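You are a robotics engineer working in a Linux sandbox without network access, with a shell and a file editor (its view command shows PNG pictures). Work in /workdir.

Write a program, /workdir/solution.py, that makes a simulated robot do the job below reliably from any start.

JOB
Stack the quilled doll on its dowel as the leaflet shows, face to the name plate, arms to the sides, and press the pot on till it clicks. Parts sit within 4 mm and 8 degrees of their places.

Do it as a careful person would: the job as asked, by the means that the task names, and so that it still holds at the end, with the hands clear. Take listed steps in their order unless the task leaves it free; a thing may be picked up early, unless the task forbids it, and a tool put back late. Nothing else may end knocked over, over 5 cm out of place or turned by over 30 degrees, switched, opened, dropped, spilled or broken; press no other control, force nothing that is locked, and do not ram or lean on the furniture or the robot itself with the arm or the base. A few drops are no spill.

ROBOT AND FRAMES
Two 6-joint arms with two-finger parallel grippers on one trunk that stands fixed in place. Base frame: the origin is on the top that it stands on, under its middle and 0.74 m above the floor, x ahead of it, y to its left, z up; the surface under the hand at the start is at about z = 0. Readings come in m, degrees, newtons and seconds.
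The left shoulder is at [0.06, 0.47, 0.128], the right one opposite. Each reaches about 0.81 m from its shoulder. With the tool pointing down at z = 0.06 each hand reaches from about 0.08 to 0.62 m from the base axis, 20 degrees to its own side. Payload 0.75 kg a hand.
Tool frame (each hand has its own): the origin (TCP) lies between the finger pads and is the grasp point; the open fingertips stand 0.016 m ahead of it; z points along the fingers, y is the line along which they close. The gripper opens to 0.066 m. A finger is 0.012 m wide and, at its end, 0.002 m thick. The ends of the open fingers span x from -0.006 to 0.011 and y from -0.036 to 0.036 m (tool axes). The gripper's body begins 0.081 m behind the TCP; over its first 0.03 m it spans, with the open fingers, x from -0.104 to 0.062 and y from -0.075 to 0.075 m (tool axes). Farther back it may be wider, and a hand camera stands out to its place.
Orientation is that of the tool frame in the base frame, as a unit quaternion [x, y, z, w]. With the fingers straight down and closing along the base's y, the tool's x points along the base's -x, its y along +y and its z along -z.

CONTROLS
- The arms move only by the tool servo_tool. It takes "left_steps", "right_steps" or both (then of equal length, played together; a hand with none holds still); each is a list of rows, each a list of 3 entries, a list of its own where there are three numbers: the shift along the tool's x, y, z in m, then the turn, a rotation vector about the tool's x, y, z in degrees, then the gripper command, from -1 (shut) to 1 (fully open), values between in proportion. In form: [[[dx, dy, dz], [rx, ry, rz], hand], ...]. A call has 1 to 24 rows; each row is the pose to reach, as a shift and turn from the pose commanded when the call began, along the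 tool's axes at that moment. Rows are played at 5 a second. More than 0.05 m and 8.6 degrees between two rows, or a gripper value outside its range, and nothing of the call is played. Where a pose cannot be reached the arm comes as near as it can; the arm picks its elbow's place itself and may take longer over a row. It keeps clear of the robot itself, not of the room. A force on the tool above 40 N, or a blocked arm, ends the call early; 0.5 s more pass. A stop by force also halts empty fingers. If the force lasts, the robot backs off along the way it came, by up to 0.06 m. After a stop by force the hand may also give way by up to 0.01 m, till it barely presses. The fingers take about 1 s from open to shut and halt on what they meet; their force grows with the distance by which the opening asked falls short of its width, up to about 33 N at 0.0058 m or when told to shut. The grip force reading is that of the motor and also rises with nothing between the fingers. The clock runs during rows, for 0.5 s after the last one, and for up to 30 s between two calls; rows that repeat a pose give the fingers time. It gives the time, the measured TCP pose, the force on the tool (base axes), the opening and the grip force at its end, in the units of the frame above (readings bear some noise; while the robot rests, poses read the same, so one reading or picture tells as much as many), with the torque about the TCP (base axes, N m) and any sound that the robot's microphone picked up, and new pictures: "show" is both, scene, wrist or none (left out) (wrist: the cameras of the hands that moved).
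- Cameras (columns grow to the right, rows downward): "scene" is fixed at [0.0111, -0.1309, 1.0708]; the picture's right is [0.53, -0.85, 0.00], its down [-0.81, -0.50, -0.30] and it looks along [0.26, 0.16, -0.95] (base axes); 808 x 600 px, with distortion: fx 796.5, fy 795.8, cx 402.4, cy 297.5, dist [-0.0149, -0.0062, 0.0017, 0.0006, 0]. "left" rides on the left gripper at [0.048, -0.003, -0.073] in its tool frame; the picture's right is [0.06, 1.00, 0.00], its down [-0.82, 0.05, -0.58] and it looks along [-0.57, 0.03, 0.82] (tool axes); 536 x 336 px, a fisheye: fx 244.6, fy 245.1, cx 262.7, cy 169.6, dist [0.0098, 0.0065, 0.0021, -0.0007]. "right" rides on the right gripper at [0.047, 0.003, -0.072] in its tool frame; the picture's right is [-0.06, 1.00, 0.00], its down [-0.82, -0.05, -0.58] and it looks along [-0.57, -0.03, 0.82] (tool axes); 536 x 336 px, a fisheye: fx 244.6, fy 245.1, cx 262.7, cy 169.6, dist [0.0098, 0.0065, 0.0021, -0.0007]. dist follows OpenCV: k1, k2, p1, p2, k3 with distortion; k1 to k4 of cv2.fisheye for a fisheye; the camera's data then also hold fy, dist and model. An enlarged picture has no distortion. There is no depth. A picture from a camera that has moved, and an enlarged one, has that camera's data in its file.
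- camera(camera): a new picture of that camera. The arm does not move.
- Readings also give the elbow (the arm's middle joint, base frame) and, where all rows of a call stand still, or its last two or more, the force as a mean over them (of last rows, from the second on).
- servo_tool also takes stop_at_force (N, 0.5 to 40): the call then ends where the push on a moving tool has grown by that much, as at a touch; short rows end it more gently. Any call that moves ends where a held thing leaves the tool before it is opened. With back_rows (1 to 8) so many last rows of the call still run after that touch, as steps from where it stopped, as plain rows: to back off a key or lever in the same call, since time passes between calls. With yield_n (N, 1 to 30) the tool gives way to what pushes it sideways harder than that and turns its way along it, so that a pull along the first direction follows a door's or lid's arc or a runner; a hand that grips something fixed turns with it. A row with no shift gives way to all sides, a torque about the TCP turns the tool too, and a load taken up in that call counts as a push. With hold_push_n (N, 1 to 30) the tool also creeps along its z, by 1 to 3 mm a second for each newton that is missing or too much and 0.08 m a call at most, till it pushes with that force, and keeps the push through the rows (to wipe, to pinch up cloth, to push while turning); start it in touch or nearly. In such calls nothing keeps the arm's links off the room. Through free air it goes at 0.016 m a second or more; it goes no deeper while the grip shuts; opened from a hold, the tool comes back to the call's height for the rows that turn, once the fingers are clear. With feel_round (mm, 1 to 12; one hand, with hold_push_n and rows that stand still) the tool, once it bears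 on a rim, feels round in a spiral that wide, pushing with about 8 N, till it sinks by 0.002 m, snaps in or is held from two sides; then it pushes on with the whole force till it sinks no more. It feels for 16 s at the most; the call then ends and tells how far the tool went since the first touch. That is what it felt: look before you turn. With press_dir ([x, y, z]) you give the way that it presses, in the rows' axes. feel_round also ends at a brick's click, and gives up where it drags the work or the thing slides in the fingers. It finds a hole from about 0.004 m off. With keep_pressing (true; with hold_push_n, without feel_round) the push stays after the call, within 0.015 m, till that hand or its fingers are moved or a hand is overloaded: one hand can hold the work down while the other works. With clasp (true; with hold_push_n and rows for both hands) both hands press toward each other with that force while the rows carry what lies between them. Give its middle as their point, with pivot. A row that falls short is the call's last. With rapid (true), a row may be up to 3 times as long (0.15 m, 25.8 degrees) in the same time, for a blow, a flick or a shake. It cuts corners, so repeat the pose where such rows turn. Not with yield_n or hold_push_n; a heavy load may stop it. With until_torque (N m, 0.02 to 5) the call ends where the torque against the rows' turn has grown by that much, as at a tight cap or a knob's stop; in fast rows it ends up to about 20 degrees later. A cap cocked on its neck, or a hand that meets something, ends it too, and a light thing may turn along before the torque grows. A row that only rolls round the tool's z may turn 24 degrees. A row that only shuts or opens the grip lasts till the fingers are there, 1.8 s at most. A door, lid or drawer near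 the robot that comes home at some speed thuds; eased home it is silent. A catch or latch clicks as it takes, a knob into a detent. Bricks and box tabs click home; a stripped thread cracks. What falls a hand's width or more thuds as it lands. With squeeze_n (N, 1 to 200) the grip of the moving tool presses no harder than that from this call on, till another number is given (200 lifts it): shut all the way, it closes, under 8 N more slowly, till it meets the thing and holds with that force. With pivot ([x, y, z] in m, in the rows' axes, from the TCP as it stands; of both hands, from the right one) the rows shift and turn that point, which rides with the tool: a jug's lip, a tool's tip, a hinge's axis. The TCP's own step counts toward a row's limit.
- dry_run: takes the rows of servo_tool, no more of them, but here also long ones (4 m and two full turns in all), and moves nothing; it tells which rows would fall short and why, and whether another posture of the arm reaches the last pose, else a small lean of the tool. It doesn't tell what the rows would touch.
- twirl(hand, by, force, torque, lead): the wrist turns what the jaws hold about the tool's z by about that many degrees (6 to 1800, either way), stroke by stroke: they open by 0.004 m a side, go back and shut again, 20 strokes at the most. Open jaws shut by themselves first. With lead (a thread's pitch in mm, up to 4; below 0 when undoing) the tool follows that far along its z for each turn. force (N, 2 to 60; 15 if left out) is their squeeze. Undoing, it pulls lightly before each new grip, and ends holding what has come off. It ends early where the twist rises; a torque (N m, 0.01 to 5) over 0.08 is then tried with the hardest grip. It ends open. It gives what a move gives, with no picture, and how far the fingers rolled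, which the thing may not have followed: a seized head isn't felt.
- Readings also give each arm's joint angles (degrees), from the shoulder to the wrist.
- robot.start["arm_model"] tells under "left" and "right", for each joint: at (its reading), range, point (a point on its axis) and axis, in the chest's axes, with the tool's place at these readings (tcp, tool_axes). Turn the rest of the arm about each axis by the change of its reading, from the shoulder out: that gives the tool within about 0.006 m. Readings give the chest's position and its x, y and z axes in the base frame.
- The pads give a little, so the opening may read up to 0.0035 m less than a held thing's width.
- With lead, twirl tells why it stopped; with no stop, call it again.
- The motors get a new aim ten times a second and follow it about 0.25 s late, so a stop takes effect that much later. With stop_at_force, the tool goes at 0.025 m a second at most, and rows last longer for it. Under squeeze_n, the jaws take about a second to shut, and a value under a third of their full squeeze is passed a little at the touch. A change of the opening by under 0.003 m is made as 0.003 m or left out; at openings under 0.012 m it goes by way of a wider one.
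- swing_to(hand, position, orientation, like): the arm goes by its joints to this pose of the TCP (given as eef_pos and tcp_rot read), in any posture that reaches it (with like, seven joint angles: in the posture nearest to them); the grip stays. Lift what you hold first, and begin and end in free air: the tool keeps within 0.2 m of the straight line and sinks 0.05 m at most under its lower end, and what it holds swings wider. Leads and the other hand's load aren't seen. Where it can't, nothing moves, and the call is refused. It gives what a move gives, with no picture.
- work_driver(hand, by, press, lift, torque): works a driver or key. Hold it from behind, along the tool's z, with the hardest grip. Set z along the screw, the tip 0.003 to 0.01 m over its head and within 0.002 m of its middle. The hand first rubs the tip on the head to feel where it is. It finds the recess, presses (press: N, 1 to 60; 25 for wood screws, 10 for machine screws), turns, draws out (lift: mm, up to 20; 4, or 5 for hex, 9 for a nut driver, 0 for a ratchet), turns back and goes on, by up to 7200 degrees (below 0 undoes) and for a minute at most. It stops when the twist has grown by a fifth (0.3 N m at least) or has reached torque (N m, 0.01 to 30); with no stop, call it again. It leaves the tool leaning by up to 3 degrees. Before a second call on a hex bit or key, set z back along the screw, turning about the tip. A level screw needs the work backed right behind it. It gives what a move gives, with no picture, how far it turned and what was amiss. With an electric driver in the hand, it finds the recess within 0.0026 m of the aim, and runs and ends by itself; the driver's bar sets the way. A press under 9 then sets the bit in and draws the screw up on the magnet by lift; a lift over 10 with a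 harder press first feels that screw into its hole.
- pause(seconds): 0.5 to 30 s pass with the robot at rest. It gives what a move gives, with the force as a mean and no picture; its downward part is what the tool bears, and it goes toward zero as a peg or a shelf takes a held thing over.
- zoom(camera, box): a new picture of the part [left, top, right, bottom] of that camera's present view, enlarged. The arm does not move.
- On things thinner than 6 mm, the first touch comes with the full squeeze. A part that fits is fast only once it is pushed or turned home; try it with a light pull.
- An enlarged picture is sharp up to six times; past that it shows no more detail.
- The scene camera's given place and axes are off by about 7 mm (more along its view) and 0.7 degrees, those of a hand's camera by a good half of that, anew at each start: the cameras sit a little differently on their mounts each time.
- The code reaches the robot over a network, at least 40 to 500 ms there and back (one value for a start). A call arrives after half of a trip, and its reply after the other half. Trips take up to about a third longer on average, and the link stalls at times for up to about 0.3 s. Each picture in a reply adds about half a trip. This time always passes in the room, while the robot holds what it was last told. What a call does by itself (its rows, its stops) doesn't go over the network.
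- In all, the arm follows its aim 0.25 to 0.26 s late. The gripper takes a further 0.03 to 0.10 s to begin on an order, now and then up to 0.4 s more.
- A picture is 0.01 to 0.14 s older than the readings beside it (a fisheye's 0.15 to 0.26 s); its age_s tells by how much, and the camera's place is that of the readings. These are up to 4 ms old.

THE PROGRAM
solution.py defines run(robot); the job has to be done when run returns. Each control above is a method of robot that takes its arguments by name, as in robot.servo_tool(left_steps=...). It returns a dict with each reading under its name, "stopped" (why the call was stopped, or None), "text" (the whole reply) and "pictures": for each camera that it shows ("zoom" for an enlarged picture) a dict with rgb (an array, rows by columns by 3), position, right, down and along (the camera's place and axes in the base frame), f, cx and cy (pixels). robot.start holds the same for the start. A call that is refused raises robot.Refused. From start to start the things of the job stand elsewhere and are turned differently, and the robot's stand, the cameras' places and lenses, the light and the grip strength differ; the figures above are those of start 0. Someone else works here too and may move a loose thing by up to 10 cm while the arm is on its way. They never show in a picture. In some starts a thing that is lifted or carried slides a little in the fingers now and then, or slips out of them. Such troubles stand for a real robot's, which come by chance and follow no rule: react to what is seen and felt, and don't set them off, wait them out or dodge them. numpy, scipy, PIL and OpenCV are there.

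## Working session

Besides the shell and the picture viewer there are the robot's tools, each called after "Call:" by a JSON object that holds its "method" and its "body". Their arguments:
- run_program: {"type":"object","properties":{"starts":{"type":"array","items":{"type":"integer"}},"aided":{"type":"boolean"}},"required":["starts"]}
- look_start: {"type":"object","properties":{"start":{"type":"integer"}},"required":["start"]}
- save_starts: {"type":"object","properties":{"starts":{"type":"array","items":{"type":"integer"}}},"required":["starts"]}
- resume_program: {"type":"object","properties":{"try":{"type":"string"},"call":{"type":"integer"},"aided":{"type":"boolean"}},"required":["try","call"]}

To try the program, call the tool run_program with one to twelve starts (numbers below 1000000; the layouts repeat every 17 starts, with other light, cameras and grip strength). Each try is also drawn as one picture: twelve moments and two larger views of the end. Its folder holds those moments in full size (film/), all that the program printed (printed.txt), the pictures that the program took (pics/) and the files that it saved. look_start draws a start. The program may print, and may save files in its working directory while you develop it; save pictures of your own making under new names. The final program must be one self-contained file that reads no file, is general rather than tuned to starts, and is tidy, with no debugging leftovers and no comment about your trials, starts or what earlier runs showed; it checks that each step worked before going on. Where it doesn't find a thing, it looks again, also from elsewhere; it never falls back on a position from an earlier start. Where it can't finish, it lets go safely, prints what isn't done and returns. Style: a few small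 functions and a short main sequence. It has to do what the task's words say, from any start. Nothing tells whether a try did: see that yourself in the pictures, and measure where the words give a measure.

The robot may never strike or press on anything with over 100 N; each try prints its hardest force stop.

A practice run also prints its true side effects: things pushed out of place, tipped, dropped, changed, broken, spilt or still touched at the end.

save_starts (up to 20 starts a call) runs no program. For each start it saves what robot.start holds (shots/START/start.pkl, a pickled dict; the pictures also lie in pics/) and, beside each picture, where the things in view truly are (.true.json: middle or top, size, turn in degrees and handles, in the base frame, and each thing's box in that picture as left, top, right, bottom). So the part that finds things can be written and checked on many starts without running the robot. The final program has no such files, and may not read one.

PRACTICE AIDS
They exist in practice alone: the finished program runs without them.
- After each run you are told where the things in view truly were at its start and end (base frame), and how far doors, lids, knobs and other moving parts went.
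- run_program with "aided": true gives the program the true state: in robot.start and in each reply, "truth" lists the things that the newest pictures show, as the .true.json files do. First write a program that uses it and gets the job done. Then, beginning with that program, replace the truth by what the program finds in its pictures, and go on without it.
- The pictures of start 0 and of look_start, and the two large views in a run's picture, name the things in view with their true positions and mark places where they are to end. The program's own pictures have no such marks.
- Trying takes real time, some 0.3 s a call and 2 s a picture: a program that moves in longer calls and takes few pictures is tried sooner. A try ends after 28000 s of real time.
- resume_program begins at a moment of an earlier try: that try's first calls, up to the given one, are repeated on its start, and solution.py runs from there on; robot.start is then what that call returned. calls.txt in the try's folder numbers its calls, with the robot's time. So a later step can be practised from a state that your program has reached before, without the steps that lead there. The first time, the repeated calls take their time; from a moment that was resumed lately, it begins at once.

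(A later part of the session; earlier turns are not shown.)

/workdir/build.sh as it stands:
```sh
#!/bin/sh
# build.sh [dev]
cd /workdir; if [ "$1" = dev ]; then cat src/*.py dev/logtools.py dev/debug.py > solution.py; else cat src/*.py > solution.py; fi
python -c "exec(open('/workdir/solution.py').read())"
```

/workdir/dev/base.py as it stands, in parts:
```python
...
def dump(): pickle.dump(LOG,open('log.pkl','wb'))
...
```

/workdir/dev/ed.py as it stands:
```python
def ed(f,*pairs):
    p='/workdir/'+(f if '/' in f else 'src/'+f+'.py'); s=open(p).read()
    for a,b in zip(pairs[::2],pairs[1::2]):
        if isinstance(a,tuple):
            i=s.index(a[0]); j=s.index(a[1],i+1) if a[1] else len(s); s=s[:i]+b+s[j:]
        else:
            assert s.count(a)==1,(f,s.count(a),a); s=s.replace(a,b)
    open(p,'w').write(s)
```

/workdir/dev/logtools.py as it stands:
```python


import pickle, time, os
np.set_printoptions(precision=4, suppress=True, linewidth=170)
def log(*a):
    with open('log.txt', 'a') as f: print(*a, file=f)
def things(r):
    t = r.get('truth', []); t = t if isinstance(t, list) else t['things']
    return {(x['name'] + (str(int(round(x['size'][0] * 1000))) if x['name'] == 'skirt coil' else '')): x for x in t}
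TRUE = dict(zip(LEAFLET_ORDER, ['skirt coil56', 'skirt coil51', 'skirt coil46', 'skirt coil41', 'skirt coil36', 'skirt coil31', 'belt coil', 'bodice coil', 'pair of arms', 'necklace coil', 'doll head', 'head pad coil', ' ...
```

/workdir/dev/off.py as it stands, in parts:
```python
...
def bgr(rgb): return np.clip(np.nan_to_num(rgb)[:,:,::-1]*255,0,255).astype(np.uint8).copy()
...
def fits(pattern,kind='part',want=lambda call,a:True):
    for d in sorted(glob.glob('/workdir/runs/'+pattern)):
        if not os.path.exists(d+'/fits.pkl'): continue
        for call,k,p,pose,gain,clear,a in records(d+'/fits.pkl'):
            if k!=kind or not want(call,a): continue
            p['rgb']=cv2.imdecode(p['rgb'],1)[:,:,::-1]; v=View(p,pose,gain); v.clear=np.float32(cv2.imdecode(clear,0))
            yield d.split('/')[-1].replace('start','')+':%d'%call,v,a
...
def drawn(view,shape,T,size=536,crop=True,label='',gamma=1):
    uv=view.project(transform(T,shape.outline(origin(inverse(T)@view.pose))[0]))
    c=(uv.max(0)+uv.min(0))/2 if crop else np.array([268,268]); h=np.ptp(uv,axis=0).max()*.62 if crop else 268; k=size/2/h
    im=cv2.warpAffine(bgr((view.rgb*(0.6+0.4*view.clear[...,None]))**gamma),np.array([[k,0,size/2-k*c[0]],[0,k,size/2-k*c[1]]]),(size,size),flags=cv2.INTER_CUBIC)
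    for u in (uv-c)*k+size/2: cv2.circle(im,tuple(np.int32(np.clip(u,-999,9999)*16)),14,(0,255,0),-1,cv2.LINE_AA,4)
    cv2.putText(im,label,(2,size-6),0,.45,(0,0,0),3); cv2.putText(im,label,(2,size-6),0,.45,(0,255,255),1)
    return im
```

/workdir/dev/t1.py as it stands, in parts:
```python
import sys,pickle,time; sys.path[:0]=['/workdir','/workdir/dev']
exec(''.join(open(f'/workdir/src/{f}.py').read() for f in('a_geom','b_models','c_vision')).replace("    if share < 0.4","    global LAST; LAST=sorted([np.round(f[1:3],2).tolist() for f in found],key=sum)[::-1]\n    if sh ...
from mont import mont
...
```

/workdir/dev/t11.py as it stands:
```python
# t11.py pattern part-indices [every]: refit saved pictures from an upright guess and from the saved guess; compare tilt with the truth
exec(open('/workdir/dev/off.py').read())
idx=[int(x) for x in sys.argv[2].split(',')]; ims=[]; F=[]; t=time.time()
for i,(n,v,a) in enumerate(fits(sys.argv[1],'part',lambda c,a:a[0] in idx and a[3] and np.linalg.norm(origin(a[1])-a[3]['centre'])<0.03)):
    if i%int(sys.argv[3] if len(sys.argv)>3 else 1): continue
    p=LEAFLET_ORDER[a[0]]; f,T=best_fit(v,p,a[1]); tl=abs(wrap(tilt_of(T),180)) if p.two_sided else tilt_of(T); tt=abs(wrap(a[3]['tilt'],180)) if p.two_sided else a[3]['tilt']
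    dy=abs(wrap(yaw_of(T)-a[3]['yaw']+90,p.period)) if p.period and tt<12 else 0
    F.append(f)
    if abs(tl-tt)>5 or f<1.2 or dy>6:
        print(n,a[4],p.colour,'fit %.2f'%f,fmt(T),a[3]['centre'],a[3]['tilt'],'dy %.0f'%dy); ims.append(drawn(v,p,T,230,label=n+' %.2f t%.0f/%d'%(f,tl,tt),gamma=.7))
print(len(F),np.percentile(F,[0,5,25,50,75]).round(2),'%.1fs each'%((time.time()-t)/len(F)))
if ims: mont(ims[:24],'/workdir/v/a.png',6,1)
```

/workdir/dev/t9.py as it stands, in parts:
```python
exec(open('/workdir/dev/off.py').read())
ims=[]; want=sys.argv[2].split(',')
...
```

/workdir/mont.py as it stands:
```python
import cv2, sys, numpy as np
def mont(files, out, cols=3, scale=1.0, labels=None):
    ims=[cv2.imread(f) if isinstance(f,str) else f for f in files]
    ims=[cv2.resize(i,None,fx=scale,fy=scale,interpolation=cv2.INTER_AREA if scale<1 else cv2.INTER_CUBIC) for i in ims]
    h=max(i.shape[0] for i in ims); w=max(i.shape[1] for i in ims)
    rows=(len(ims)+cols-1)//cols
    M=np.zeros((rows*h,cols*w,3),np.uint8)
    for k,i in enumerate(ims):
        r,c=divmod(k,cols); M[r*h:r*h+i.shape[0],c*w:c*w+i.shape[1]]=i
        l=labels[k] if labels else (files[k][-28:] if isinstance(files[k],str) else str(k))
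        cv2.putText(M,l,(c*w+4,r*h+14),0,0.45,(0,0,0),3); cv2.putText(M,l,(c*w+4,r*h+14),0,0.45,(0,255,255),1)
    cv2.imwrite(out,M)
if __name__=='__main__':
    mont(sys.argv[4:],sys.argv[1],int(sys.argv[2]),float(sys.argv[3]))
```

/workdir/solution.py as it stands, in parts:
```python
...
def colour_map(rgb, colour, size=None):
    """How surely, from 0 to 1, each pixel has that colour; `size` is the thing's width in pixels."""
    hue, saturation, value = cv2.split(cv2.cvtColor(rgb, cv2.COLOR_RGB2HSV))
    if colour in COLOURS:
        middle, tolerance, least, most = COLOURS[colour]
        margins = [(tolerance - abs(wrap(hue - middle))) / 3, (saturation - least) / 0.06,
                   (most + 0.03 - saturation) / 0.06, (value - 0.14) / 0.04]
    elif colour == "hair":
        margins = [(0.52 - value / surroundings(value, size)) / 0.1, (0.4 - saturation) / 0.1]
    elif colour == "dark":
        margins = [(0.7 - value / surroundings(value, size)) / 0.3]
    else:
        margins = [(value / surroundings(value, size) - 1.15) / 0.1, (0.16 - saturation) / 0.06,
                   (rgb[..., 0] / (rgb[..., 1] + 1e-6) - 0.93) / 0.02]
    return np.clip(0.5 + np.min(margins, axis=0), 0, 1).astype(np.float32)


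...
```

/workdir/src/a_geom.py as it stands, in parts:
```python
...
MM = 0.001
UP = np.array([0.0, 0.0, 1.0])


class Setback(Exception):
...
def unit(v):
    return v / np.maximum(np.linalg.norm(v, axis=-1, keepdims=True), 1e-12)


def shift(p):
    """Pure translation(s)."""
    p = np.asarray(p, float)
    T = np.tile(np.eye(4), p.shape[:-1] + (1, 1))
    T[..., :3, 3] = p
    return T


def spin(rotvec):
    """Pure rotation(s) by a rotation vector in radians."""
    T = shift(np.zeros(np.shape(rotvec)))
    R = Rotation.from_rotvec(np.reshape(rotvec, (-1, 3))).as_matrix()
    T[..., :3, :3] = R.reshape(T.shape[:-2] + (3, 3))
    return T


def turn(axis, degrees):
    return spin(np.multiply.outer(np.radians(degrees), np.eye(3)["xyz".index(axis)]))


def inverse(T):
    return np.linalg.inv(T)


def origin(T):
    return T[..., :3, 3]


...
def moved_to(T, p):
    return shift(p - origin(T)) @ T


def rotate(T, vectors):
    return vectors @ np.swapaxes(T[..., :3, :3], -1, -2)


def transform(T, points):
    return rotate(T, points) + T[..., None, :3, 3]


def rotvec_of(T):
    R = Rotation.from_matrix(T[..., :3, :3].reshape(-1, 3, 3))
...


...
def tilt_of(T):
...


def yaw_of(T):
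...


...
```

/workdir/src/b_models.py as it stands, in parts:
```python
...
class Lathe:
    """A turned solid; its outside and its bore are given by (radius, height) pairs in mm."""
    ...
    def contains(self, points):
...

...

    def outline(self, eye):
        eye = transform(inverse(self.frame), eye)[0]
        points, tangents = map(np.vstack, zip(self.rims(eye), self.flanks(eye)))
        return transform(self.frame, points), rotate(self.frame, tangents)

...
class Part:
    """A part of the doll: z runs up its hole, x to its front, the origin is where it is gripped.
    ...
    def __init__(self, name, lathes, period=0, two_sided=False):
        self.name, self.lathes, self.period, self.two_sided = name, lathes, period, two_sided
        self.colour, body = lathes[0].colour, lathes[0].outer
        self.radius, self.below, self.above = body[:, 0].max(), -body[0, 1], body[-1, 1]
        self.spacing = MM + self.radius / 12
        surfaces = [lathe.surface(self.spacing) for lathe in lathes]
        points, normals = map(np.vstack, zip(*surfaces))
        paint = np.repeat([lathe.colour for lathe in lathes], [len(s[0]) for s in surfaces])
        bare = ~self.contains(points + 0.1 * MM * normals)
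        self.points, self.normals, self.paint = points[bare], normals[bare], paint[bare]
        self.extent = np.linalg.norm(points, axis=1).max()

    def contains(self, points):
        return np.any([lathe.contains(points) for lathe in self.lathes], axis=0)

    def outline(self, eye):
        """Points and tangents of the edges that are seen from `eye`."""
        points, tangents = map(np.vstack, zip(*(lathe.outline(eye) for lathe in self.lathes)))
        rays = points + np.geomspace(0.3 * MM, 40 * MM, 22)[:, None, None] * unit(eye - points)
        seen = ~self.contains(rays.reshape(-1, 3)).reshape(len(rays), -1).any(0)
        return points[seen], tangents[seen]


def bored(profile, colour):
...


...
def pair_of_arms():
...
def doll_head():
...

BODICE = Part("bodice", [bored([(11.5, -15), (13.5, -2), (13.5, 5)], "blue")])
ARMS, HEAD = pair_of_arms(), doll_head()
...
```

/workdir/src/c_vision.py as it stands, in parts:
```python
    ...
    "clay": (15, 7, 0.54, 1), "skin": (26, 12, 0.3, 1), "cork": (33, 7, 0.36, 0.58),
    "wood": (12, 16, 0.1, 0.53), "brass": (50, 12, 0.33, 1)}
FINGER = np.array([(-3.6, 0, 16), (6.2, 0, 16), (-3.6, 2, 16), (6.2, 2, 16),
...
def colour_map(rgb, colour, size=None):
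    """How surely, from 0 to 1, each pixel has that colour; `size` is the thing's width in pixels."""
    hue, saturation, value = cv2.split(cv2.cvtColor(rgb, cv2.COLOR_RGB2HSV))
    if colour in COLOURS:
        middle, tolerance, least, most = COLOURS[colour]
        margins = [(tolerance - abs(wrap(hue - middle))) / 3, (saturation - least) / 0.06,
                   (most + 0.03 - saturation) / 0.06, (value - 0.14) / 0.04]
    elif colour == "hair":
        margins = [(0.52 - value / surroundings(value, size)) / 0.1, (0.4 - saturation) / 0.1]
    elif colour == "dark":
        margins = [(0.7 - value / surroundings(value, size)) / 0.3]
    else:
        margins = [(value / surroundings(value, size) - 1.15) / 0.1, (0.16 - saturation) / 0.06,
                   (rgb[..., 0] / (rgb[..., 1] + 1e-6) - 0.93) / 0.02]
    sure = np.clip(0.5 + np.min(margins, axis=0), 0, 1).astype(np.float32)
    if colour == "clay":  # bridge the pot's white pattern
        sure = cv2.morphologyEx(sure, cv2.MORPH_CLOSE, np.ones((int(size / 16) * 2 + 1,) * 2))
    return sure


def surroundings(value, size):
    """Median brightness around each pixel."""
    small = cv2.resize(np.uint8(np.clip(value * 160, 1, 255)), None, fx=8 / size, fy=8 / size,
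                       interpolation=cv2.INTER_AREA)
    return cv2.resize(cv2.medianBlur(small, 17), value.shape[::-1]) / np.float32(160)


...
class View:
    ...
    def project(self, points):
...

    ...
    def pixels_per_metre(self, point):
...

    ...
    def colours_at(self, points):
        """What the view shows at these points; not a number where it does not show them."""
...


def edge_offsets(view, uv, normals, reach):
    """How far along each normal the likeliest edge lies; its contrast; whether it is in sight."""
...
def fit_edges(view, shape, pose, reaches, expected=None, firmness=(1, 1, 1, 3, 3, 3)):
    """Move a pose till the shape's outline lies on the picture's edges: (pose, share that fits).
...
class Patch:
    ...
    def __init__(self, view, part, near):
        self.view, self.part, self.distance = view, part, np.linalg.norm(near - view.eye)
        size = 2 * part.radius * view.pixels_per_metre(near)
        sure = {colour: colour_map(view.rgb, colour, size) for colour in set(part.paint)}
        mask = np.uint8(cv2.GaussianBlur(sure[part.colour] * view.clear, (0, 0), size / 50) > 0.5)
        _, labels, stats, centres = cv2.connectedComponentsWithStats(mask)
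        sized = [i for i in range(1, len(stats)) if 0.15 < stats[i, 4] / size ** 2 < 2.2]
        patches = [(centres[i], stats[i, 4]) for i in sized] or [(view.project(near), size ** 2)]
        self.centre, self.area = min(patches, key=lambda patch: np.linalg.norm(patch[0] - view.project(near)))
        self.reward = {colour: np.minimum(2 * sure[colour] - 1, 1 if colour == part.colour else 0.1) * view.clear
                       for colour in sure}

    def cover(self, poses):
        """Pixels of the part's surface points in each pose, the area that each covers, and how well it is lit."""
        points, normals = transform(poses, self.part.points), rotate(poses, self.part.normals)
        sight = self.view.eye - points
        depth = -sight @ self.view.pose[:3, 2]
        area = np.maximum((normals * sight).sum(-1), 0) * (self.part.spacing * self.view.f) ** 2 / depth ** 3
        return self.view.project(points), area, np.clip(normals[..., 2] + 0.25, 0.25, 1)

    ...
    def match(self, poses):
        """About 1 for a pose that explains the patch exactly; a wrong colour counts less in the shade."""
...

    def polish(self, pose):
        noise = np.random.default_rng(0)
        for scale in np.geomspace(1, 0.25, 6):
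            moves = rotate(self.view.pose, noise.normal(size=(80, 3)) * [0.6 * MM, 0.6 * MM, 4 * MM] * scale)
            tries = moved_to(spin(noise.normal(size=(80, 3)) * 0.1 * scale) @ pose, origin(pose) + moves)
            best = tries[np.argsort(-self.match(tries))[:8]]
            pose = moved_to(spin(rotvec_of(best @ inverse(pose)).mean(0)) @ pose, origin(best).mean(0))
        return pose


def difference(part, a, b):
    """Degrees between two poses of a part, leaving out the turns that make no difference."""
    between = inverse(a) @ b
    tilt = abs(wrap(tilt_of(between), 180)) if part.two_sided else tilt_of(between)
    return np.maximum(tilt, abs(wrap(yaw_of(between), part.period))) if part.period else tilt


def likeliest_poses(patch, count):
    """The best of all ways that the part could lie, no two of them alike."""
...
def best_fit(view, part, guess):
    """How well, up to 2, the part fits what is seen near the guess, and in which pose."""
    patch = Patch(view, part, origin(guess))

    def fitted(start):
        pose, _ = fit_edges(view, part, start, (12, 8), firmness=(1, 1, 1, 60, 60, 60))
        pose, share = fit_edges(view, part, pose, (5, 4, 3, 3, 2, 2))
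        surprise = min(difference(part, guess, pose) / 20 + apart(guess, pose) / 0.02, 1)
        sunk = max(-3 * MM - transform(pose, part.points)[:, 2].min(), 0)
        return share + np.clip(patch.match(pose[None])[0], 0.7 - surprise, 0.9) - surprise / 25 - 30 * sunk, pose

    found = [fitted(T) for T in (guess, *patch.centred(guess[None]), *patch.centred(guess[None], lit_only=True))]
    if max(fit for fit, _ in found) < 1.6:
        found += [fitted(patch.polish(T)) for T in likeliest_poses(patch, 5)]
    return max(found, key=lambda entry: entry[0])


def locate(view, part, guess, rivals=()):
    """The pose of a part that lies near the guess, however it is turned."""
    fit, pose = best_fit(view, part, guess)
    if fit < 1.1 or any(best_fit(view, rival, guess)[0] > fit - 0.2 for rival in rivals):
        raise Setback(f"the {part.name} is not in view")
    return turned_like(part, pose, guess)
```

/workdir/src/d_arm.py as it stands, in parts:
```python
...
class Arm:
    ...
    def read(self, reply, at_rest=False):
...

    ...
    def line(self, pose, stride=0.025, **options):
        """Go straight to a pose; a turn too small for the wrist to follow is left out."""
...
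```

View /workdir/v/a.png

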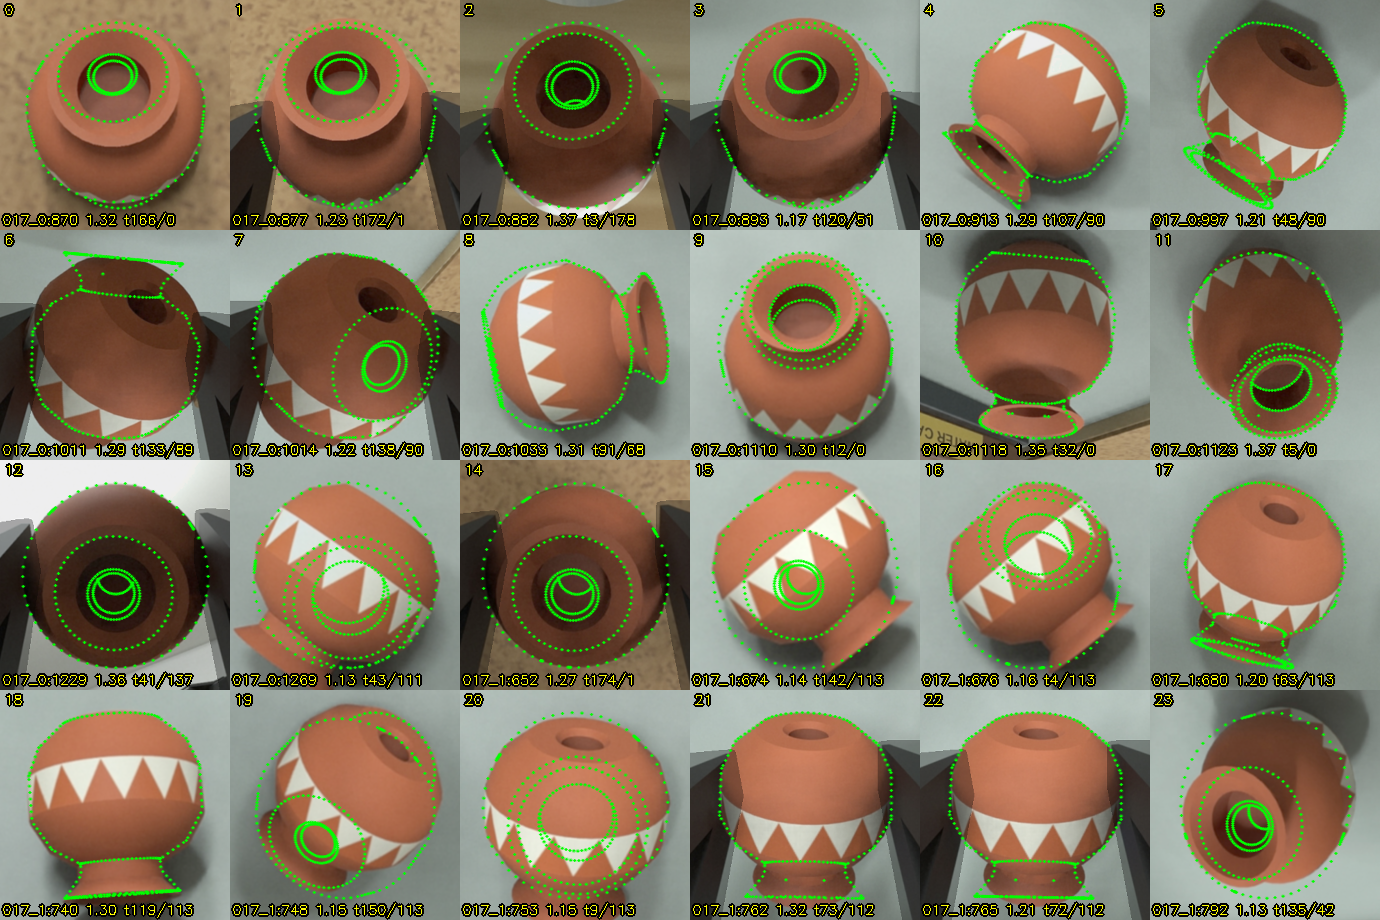

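```bash
cd /workdir && cat > /tmp/p.py <<'EOF'
exec(open('/workdir/dev/ed.py').read())
ed('b_models',('BODICE = Part(','LEAFLET_ORDER'),'''def water_pot():
    outside = [(9, -12.5), (13.5, -8.5), (15.45, -3.6), (15.5, -3.59), (15.5, 4.3), (12.3, 9.5),
               (7.3, 12.5), (7.3, 14.5), (10.5, 18.5)]
    inside = [(4, -12.5), (3.2, -11.7), (3.2, 0), (0, 0), (0, 8.8), (6, 8.8), (6, 15.3), (9, 18.5)]
    pot = Part("pot", [Lathe(outside, "clay", inside)])
    pot.paint[abs(pot.points[:, 2] + 1.6 * MM) < 2 * MM] = "pale"
    return pot


BODICE = Part("bodice", [bored([(11.5, -15), (13.5, -2), (13.5, 5)], "blue")])
ARMS, HEAD, POT = pair_of_arms(), doll_head(), water_pot()
''')
ed('c_vision',('    sure = np.clip(0.5 + np.min(margins','\n\ndef surroundings'),'''    return np.clip(0.5 + np.min(margins, axis=0), 0, 1).astype(np.float32)
''','''"brass": (50, 12, 0.33, 1)}''','''"brass": (50, 12, 0.33, 1), "pale": (0, 360, -1, 0.5)}''',
('        mask = np.uint8(cv2.GaussianBlur(sure','        self.centre, self.area'),'''        mask = np.uint8(cv2.GaussianBlur(sure[part.colour] * view.clear, (0, 0), size / 50) > 0.5)
        labels = cv2.connectedComponents(cv2.dilate(mask, np.ones((int(size / 12) + 1,) * 2)))[1] * mask
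        patches = [(np.argwhere(labels == i).mean(0)[::-1], area) for i, area in enumerate(np.bincount(labels.ravel()))
                   if i and 0.15 < area / size ** 2 < 2.2] or [(view.project(near), size ** 2)]
''')
EOF
python /tmp/p.py; python dev/t11.py '017*' 12 > /tmp/o.txt; wc -l /tmp/o.txt; tail -1 /tmp/o.txt
```

```text
96 /tmp/o.txt
263 [0.99 1.12 1.24 1.52 1.62] 0.4s each
```

View /workdir/v/a.png

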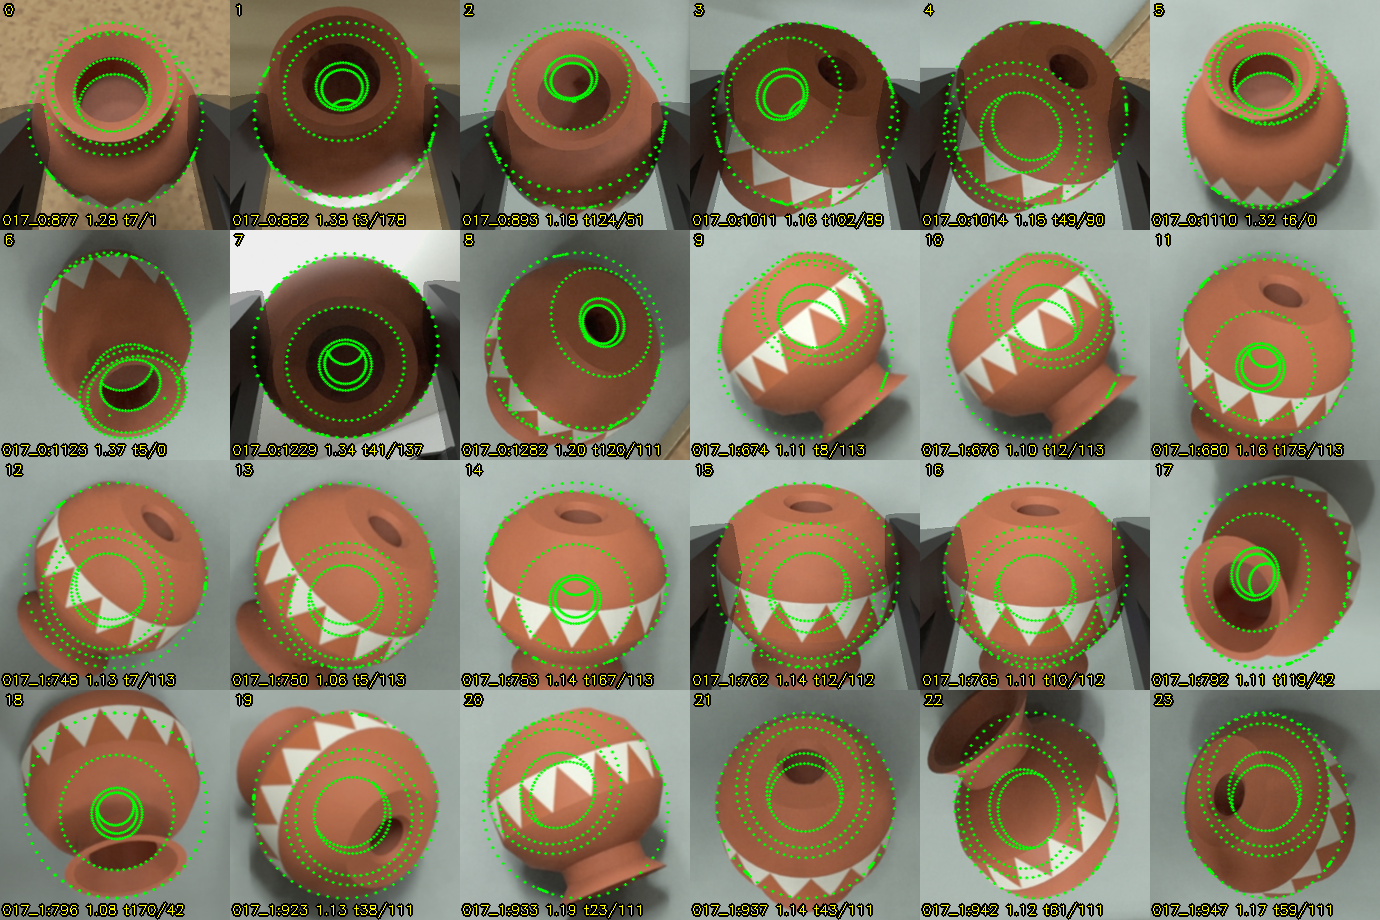

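```bash
cd /workdir && cat > /tmp/p.py <<'EOF'
exec(open('/workdir/dev/ed.py').read())
ed('b_models','''        self.extent = np.linalg.norm(points, axis=1).max()
''','''        self.extent = np.linalg.norm(points, axis=1).max()
        self.screened = np.array([self.hides(self.points, way) & (self.normals @ way > 0.2) for way in DIRECTIONS])
''',
'''    def outline(self, eye):
        """Points and tangents of the edges that''','''    def hides(self, points, toward_eye):
        rays = points + np.geomspace(0.3 * MM, 40 * MM, 22)[:, None, None] * toward_eye
        return self.contains(rays.reshape(-1, 3)).reshape(len(rays), -1).any(0)

    def outline(self, eye):
        """Points and tangents of the edges that''',
('        rays = points + np.geomspace(0.3 * MM, 40 * MM, 22)[:, None, None] * unit(eye','        return points[seen], tangents[seen]'),'''        seen = ~self.hides(points, unit(eye - points))
''')
ed('a_geom','''UP = np.array([0.0, 0.0, 1.0])
''','''UP = np.array([0.0, 0.0, 1.0])
DIRECTIONS = Rotation.from_euler("yz", np.c_[np.arccos(np.linspace(-1, 1, 150)), 2.4 * np.arange(150)]).apply(UP)
''')
ed('c_vision','''        return self.view.project(points), area, np.clip''','''        area *= ~self.part.screened[np.argmax(origin(inverse(poses) @ self.view.pose) @ DIRECTIONS.T, axis=1)]
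        return self.view.project(points), area, np.clip''')
EOF
python /tmp/p.py; time python dev/t11.py '017*' 12 > /tmp/o.txt; wc -l /tmp/o.txt; tail -1 /tmp/o.txt; time ./build.sh dev
```

```text
26 /tmp/o.txt
263 [1.01 1.21 1.49 1.55 1.63] 0.4s each
real	2m0.445s
user	1m54.312s
sys	0m5.296s

real	0m3.266s
user	0m2.907s
sys	0m0.514s
```

View /workdir/v/a.png

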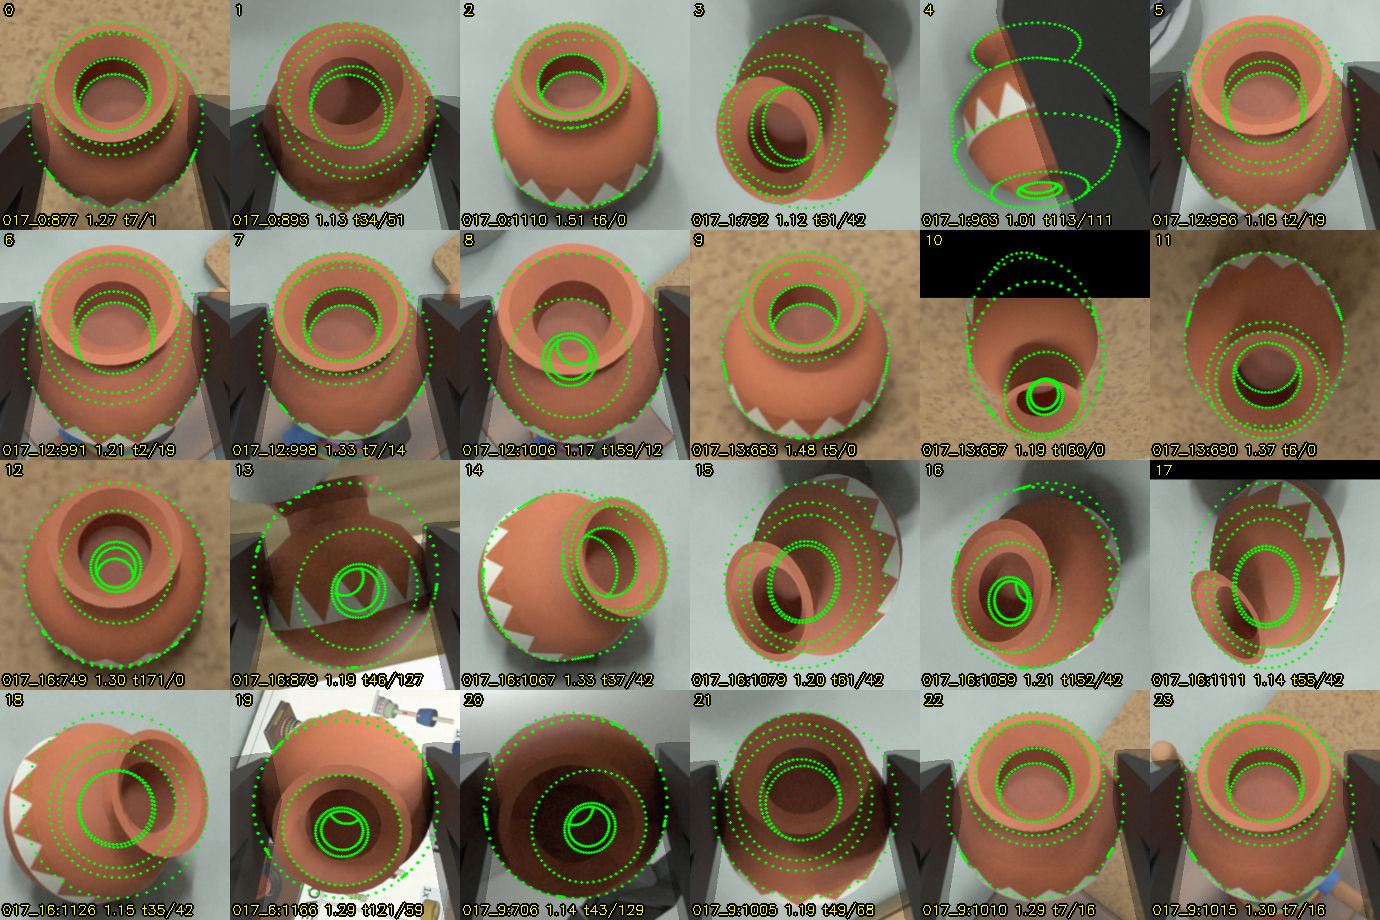

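```bash
cd /workdir && cat > /tmp/p.py <<'EOF'
exec(open('/workdir/dev/ed.py').read())
ed('c_vision',('    def polish(self, pose):','\n\ndef difference'),'''    def jiggled(self, pose, scale, count):
        moves = rotate(self.view.pose, self.noise.normal(size=(count, 3)) * [0.6 * MM, 0.6 * MM, 4 * MM] * scale)
        return moved_to(spin(self.noise.normal(size=(count, 3)) * 0.1 * scale) @ pose, origin(pose) + moves)

    def polish(self, pose):
        for scale in np.geomspace(1, 0.25, 6):
            tries = self.jiggled(pose, scale, 80)
            best = tries[np.argsort(-self.match(tries))[:8]]
            pose = moved_to(spin(rotvec_of(best @ inverse(pose)).mean(0)) @ pose, origin(best).mean(0))
        return pose
''',
'''        size = 2 * part.radius * view.pixels_per_metre(near)
''','''        self.noise, size = np.random.default_rng(0), 2 * part.radius * view.pixels_per_metre(near)
''',
('    if max(fit for fit, _ in found) < 1.6:','\n\ndef locate'),'''    if max(fit for fit, _ in found) < 1.6:
        found += [fitted(patch.polish(T)) for T in likeliest_poses(patch, 5)]
    for _ in range(6):
        found.sort(key=lambda entry: -entry[0])
        if 0.9 < found[0][0] < 1.55:
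            found += [fitted(T) for _, pose in found[:4] for T in patch.jiggled(pose, 1.2, 2)]
    return max(found, key=lambda entry: entry[0])
''')
ed('dev/t11.py',"F.append(f)","F.append(f); S.setdefault((p.name[:6],a[4]),[]).append(f)","F=[];","F=[]; S={};","if ims:","print(' | '.join('%s %s %.2f %.2f'%(k[0],k[1][:4],min(s),np.median(s)) for k,s in sorted(S.items())))\nif ims:")
EOF
python /tmp/p.py; (python dev/t11.py '017*' 12 > /tmp/o.txt; cp v/a.png v/b.png) & python dev/t11.py '017*' 7,8,9,10,11 > /tmp/o2.txt; wait; cat /tmp/o.txt /tmp/o2.txt | cut -c1-700
```

```text
017_12:986 measure_hold clay fit 1.36 (135.8 -0.9 209.2) t12.9 y-39.8 [0.134, 0.001, 0.21] 19 dy 0
017_13:687 approach clay fit 1.23 (291.6 -261.5 25.0) t33.2 y44.2 [0.29, -0.261, 0.024] 0 dy 0
017_16:879 measure_hold clay fit 1.21 (277.9 -65.0 181.0) t51.7 y-66.5 [0.28, -0.065, 0.185] 127 dy 0
017_16:1079 approach clay fit 1.22 (197.4 -125.8 22.0) t136.3 y163.6 [0.194, -0.121, 0.018] 42 dy 0
017_16:1111 approach clay fit 1.13 (197.3 -122.8 20.6) t55.1 y-53.7 [0.194, -0.121, 0.018] 42 dy 0
017_6:1166 measure_hold clay fit 1.29 (169.6 -65.3 266.3) t121.0 y53.0 [0.173, -0.061, 0.265] 59 dy 0
017_9:706 measure_hold clay fit 1.14 (189.1 -5.5 253.5) t42.9 y-53.1 [0.188, -0.013, 0.254] 129 dy 0
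017_9:1058 measure_hold clay fit 1.18 (327.3 -43.9 228.2) t124.9 y57.0 [0.325, -0.046, 0.244] 3 dy 0
263 [1.13 1.45 1.53 1.58 1.64] 0.9s each
pot appr 1.13 1.56 | pot exam 1.48 1.57 | pot meas 1.14 1.60
017_0:561 approach hair fit 1.39 (355.5 -414.8 14.2) t177.0 y-113.4 [0.352, -0.418, 0.013] 0 dy 166
017_0:564 approach hair fit 1.34 (355.0 -415.0 14.7) t177.2 y-102.0 [0.352, -0.418, 0.013] 0 dy 155
017_0:575 measure_hold hair fit 1.26 (357.5 -414.9 51.2) t177.0 y-120.6 [0.353, -0.419, 0.051] 1 dy 173
017_0:578 measure_hold hair fit 1.36 (358.0 -412.5 89.6) t178.8 y-139.3 [0.353, -0.417, 0.089] 1 dy 169
017_0:599 approach hair fit 1.13 (361.4 -59.4 15.3) t89.6 y-65.3 [0.36, -0.06, 0.017] 90 dy 0
017_0:602 approach hair fit 1.19 (361.7 -59.8 15.7) t89.9 y-65.6 [0.36, -0.06, 0.017] 90 dy 0
017_0:620 measure_hold hair fit 1.54 (250.1 -74.3 209.2) t0.0 y-154.5 [0.253, -0.075, 0.206] 0 dy 26
017_0:627 measure_hold hair fit 1.59 (250.5 -74.2 185.2) t1.3 y178.1 [0.253, -0.077, 0.182] 0 dy 27
017_0:761 measure_hold hair fit 0.73 (251.3 -74.6 204.1) t0.7 y152.9 [0.251, -0.079, 0.185] 1 dy 14
017_0:831 approach white fit 1.67 (415.8 -130.3 5.6) t5.1 y-0.0 [0.415, -0.132, 0.005] 0 dy 0
017_1:95 examine hair fit 1.17 (240.8 -456.0 12.7) t4.0 y76.1 [0.254, -0.451, 0.013] 0 dy 170
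017_12:464 examine blue fit 0.70 (328.0 -123.0 23.0) t0.0 y-0.0 [0.33, -0.13, 0.018] 0 dy 0
017_12:465 examine blue fit 0.70 (329.5 -144.0 23.0) t0.0 y-0.0 [0.33, -0.13, 0.018] 0 dy 0
017_12:596 is_seated blue fit 1.54 (187.7 -45.3 109.2) t5.6 y72.8 [0.187, -0.044, 0.104] 0 dy 0
017_12:667 is_seated gold fit 1.43 (188.1 -45.9 129.6) t7.0 y167.5 [0.187, -0.044, 0.128] 0 dy 0
017_12:680 measure_hold hair fit 1.27 (353.6 -7.6 50.3) t1.9 y39.4 [0.349, -0.003, 0.049] 2 dy 47
017_13:93 examine hair fit 1.48 (353.7 -310.7 26.5) t2.4 y94.5 [0.352, -0.313, 0.021] 0 dy 7
017_16:575 is_seated blue fit 1.51 (292.8 -74.5 109.6) t6.7 y168.9 [0.291, -0.073, 0.104] 0 dy 0
017_6:488 is_seated blue fit 1.49 (169.5 -48.4 108.6) t5.7 y-14.2 [0.172, -0.046, 0.104] 0 dy 0
017_6:868 examine white fit 1.63 (159.3 -357.3 3.7) t11.0 y0.5 [0.163, -0.356, 0.005] 0 dy 0
017_6:872 examine hair fit 1.51 (371.1 -181.7 14.3) t1.4 y158.5 [0.378, -0.181, 0.013] 0 dy 7
017_6:881 examine hair fit 1.35 (371.7 -183.8 13.5) t4.8 y121.2 [0.378, -0.181, 0.013] 0 dy 30
017_6:894 measure_hold hair fit 1.14 (372.6 -182.4 51.3) t2.2 y150.2 [0.38, -0.181, 0.052] 1 dy 0
017_6:948 measure_hold hair fit 1.51 (154.9 -71.8 209.1) t0.4 y158.4 [0.16, -0.07, 0.208] 1 dy 15
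017_6:959 measure_hold hair fit 1.49 (170.4 -48.8 182.7) t0.8 y161.8 [0.175, -0.046, 0.181] 1 dy 11
017_9:98 examine hair fit 1.13 (484.8 -126.3 13.1) t178.5 y-85.8 [0.489, -0.132, 0.013] 0 dy 67
017_9:617 measure_hold white fit 1.04 (171.4 -23.5 222.8) t110.3 y-139.0 [0.177, -0.031, 0.213] 2 dy 0
017_9:622 measure_hold white fit 0.86 (179.5 -24.7 257.6) t0.8 y122.6 [0.176, -0.032, 0.253] 2 dy 0
017_9:644 approach white fit 1.64 (308.5 -28.0 3.1) t8.2 y-109.2 [0.31, -0.036, 0.005] 0 dy 0
017_9:647 approach white fit 1.70 (308.3 -28.1 3.2) t5.2 y-109.0 [0.31, -0.036, 0.005] 0 dy 0
328 [0.7  1.31 1.5  1.59 1.69] 1.1s each
bodice appr 1.63 1.74 | bodice exam 0.70 1.68 | bodice is_s 1.45 1.51 | bodice meas 1.57 1.76 | head appr 1.13 1.49 | head exam 1.13 1.38 | head is_s 1.31 1.40 | head meas 0.73 1.54 | head p appr 1.61 1.67 | head p exam 1.62 1.70 | head p is_s 1.42 1.62 | head p meas 0.86 1.64 | neckla appr 1.65 1.72 | neckla exam 1.70 1.73 | neckla is_s 1.29 1.38 | neckla meas 1.53 1.70 | pair o appr 1.48 1.57 | pair o exam 1.35 1.53 | pair o is_s 1.45 1.50 | pair o meas 1.38 1.57
```

```bash
cd /workdir && python dev/t11.py '017*' 10 | tail -2
```

```text
90 [0.73 1.18 1.39 1.49 1.54] 1.7s each
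head appr 1.13 1.49 | head exam 1.13 1.38 | head is_s 1.31 1.40 | head meas 0.73 1.54
```

View /workdir/v/a.png

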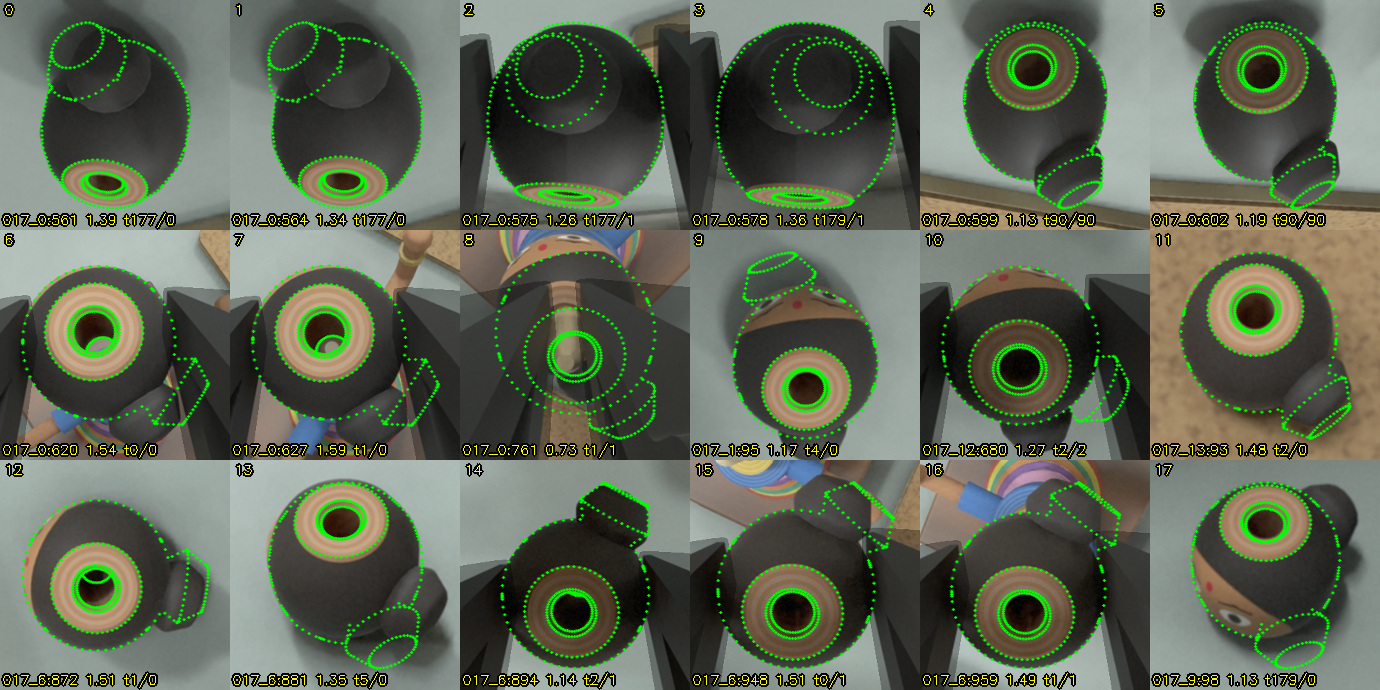

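```bash
cd /workdir && cat > dev/t12.py <<'EOF'
exec(open('/workdir/dev/off.py').read())
SK=Part('skull',HEAD.lathes[:1]); D=[]
for n,v,a in fits('01[67]*','part',lambda c,a:a[0]==10 and a[3] and a[3]['tilt']<4 and a[2] is not None):
    T=moved_to(turn('z',a[3]['yaw']-90),origin(a[2]))
    T,sh=fit_edges(v,SK,T,(8,5,4,3,3,2)); T=T@turn('z',a[3]['yaw']-90-yaw_of(T))
    if sh>0.6 and tilt_of(T)<5: D.append((n,v,T))
print(len(D))
pickle.dump([(n,T) for n,v,T in D],open('/tmp/heads.pkl','wb'))
az=np.radians(np.arange(-180,180,.3)); z=np.arange(13,-13,-.07)*MM; L=HEAD.lathes[0]
r=np.interp(z,L.outer[:,1],L.outer[:,0]); P=np.stack([r[:,None]*np.cos(az),r[:,None]*np.sin(az),z[:,None]+0*az],-1)
acc=0;W=1e-9
for n,v,T in D:
    Q=transform(T,P); w=np.clip((rotate(T,unit(P))*unit(v.eye-Q)).sum(-1),0,1)**4; c=v.colours_at(Q); w=w*np.isfinite(c[...,0]); acc=acc+np.nan_to_num(c)*w[...,None]; W=W+w
im=bgr((acc/W[...,None])**.7)
for a in range(-180,180,20): cv2.putText(im,str(a),(int((a+180)/.3),360),0,.4,(0,255,255)); cv2.line(im,(int((a+180)/.3),340),(int((a+180)/.3),370),(0,255,255))
for k in range(-12,13,2): cv2.putText(im,'_%d'%k,(0,int((13-k)/.07)),0,.4,(0,255,255))
cv2.imwrite('v/a.png',im)
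EOF
python dev/t12.py
```

```text
86
```

View /workdir/v/a.png

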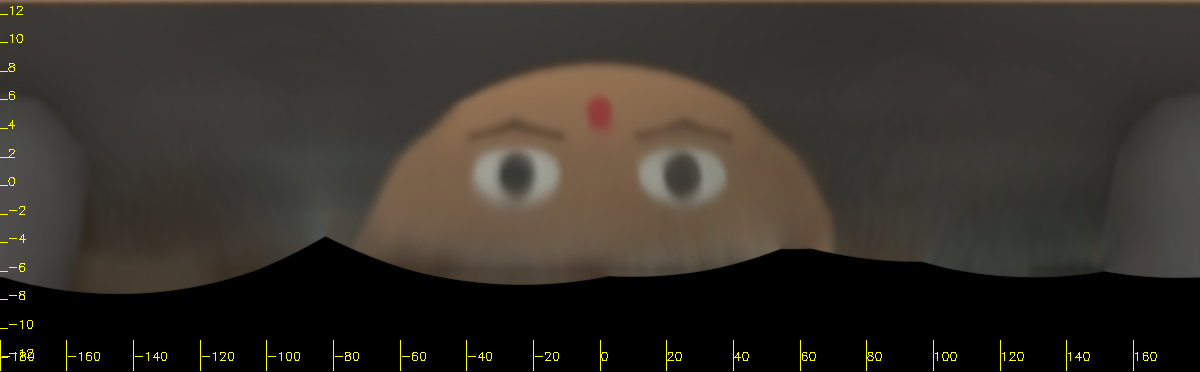

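```bash
cd /workdir && cat > dev/t13.py <<'EOF'
exec(open('/workdir/dev/off.py').read())
H=dict(pickle.load(open('/tmp/heads.pkl','rb'))); D=[(n,v,H[n]) for n,v,a in fits('01[67]*','part',lambda c,a:a[0]==10) if n in H]
def make(p):
    return Part('h',[HEAD.lathes[0],Lathe([(p[0],12.5),(p[1],p[2]),(p[3],p[4]),(p[5],p[6])],'hair',frame=shift([0,0,p[7]*MM])@turn('y',-90))])
DIRECTIONS=DIRECTIONS[:1]
def score(p,sig):
    P=make(p); s=0;N=0
    for n,v,T in D:
        pts,tg=P.outline(origin(inverse(T)@v.pose)); m=(np.hypot(*pts[:,:2].T)>14.3*MM)
        if not m.any(): continue
        pts=transform(T,pts[m]); uv=v.project(pts); nr=unit(v.project(pts+1e-5*rotate(T,tg[m]))-uv)[:,::-1]*[1,-1]
        o,c,seen=edge_offsets(v,uv,nr,int(2*sig)); s+=((np.minimum(c/.025,1)**2*np.exp(-(o/sig)**2))*seen).sum(); N+=seen.sum()
    return s/N
p=np.array([5.5,7.3,16,7.3,17,4.8,21,0])
for step,sig in((.6,4),(.4,3),(.2,2),(.2,2)):
    best=score(p,sig)
    for i in [7,1,3,6,5,2,4,0]:
        for sg in(1,-1):
            while True:
                q=p.copy(); q[i]+=sg*step
                if not 12.6<q[2]<q[4]-.1<q[6]-.2: break
                s=score(q,sig)
                if s>best+5e-4: best,p=s,q
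                else: break
    print(p,best)
P=make(p); seen={}
for n,v,T in D: seen.setdefault(tuple(np.round(unit(origin(inverse(T)@v.pose))*4)),drawn(v,P,T,230,label=n,gamma=.55))
mont(list(seen.values())[:18],'/workdir/v/a.png',6,1)
EOF
python dev/t13.py
```

```text
[ 6.1  7.3 14.8  7.3 16.4  4.8 20.4 -3. ] 0.6564972225185836
[ 6.1  7.3 15.2  7.3 16.   4.4 20.4 -1.4] 0.6954108741957069
[ 6.1  7.3 15.2  7.1 16.   4.4 20.4 -0.8] 0.6256710505921041
[ 6.1  7.1 15.   7.1 16.   4.4 20.4 -0.6] 0.6396192767771861
```

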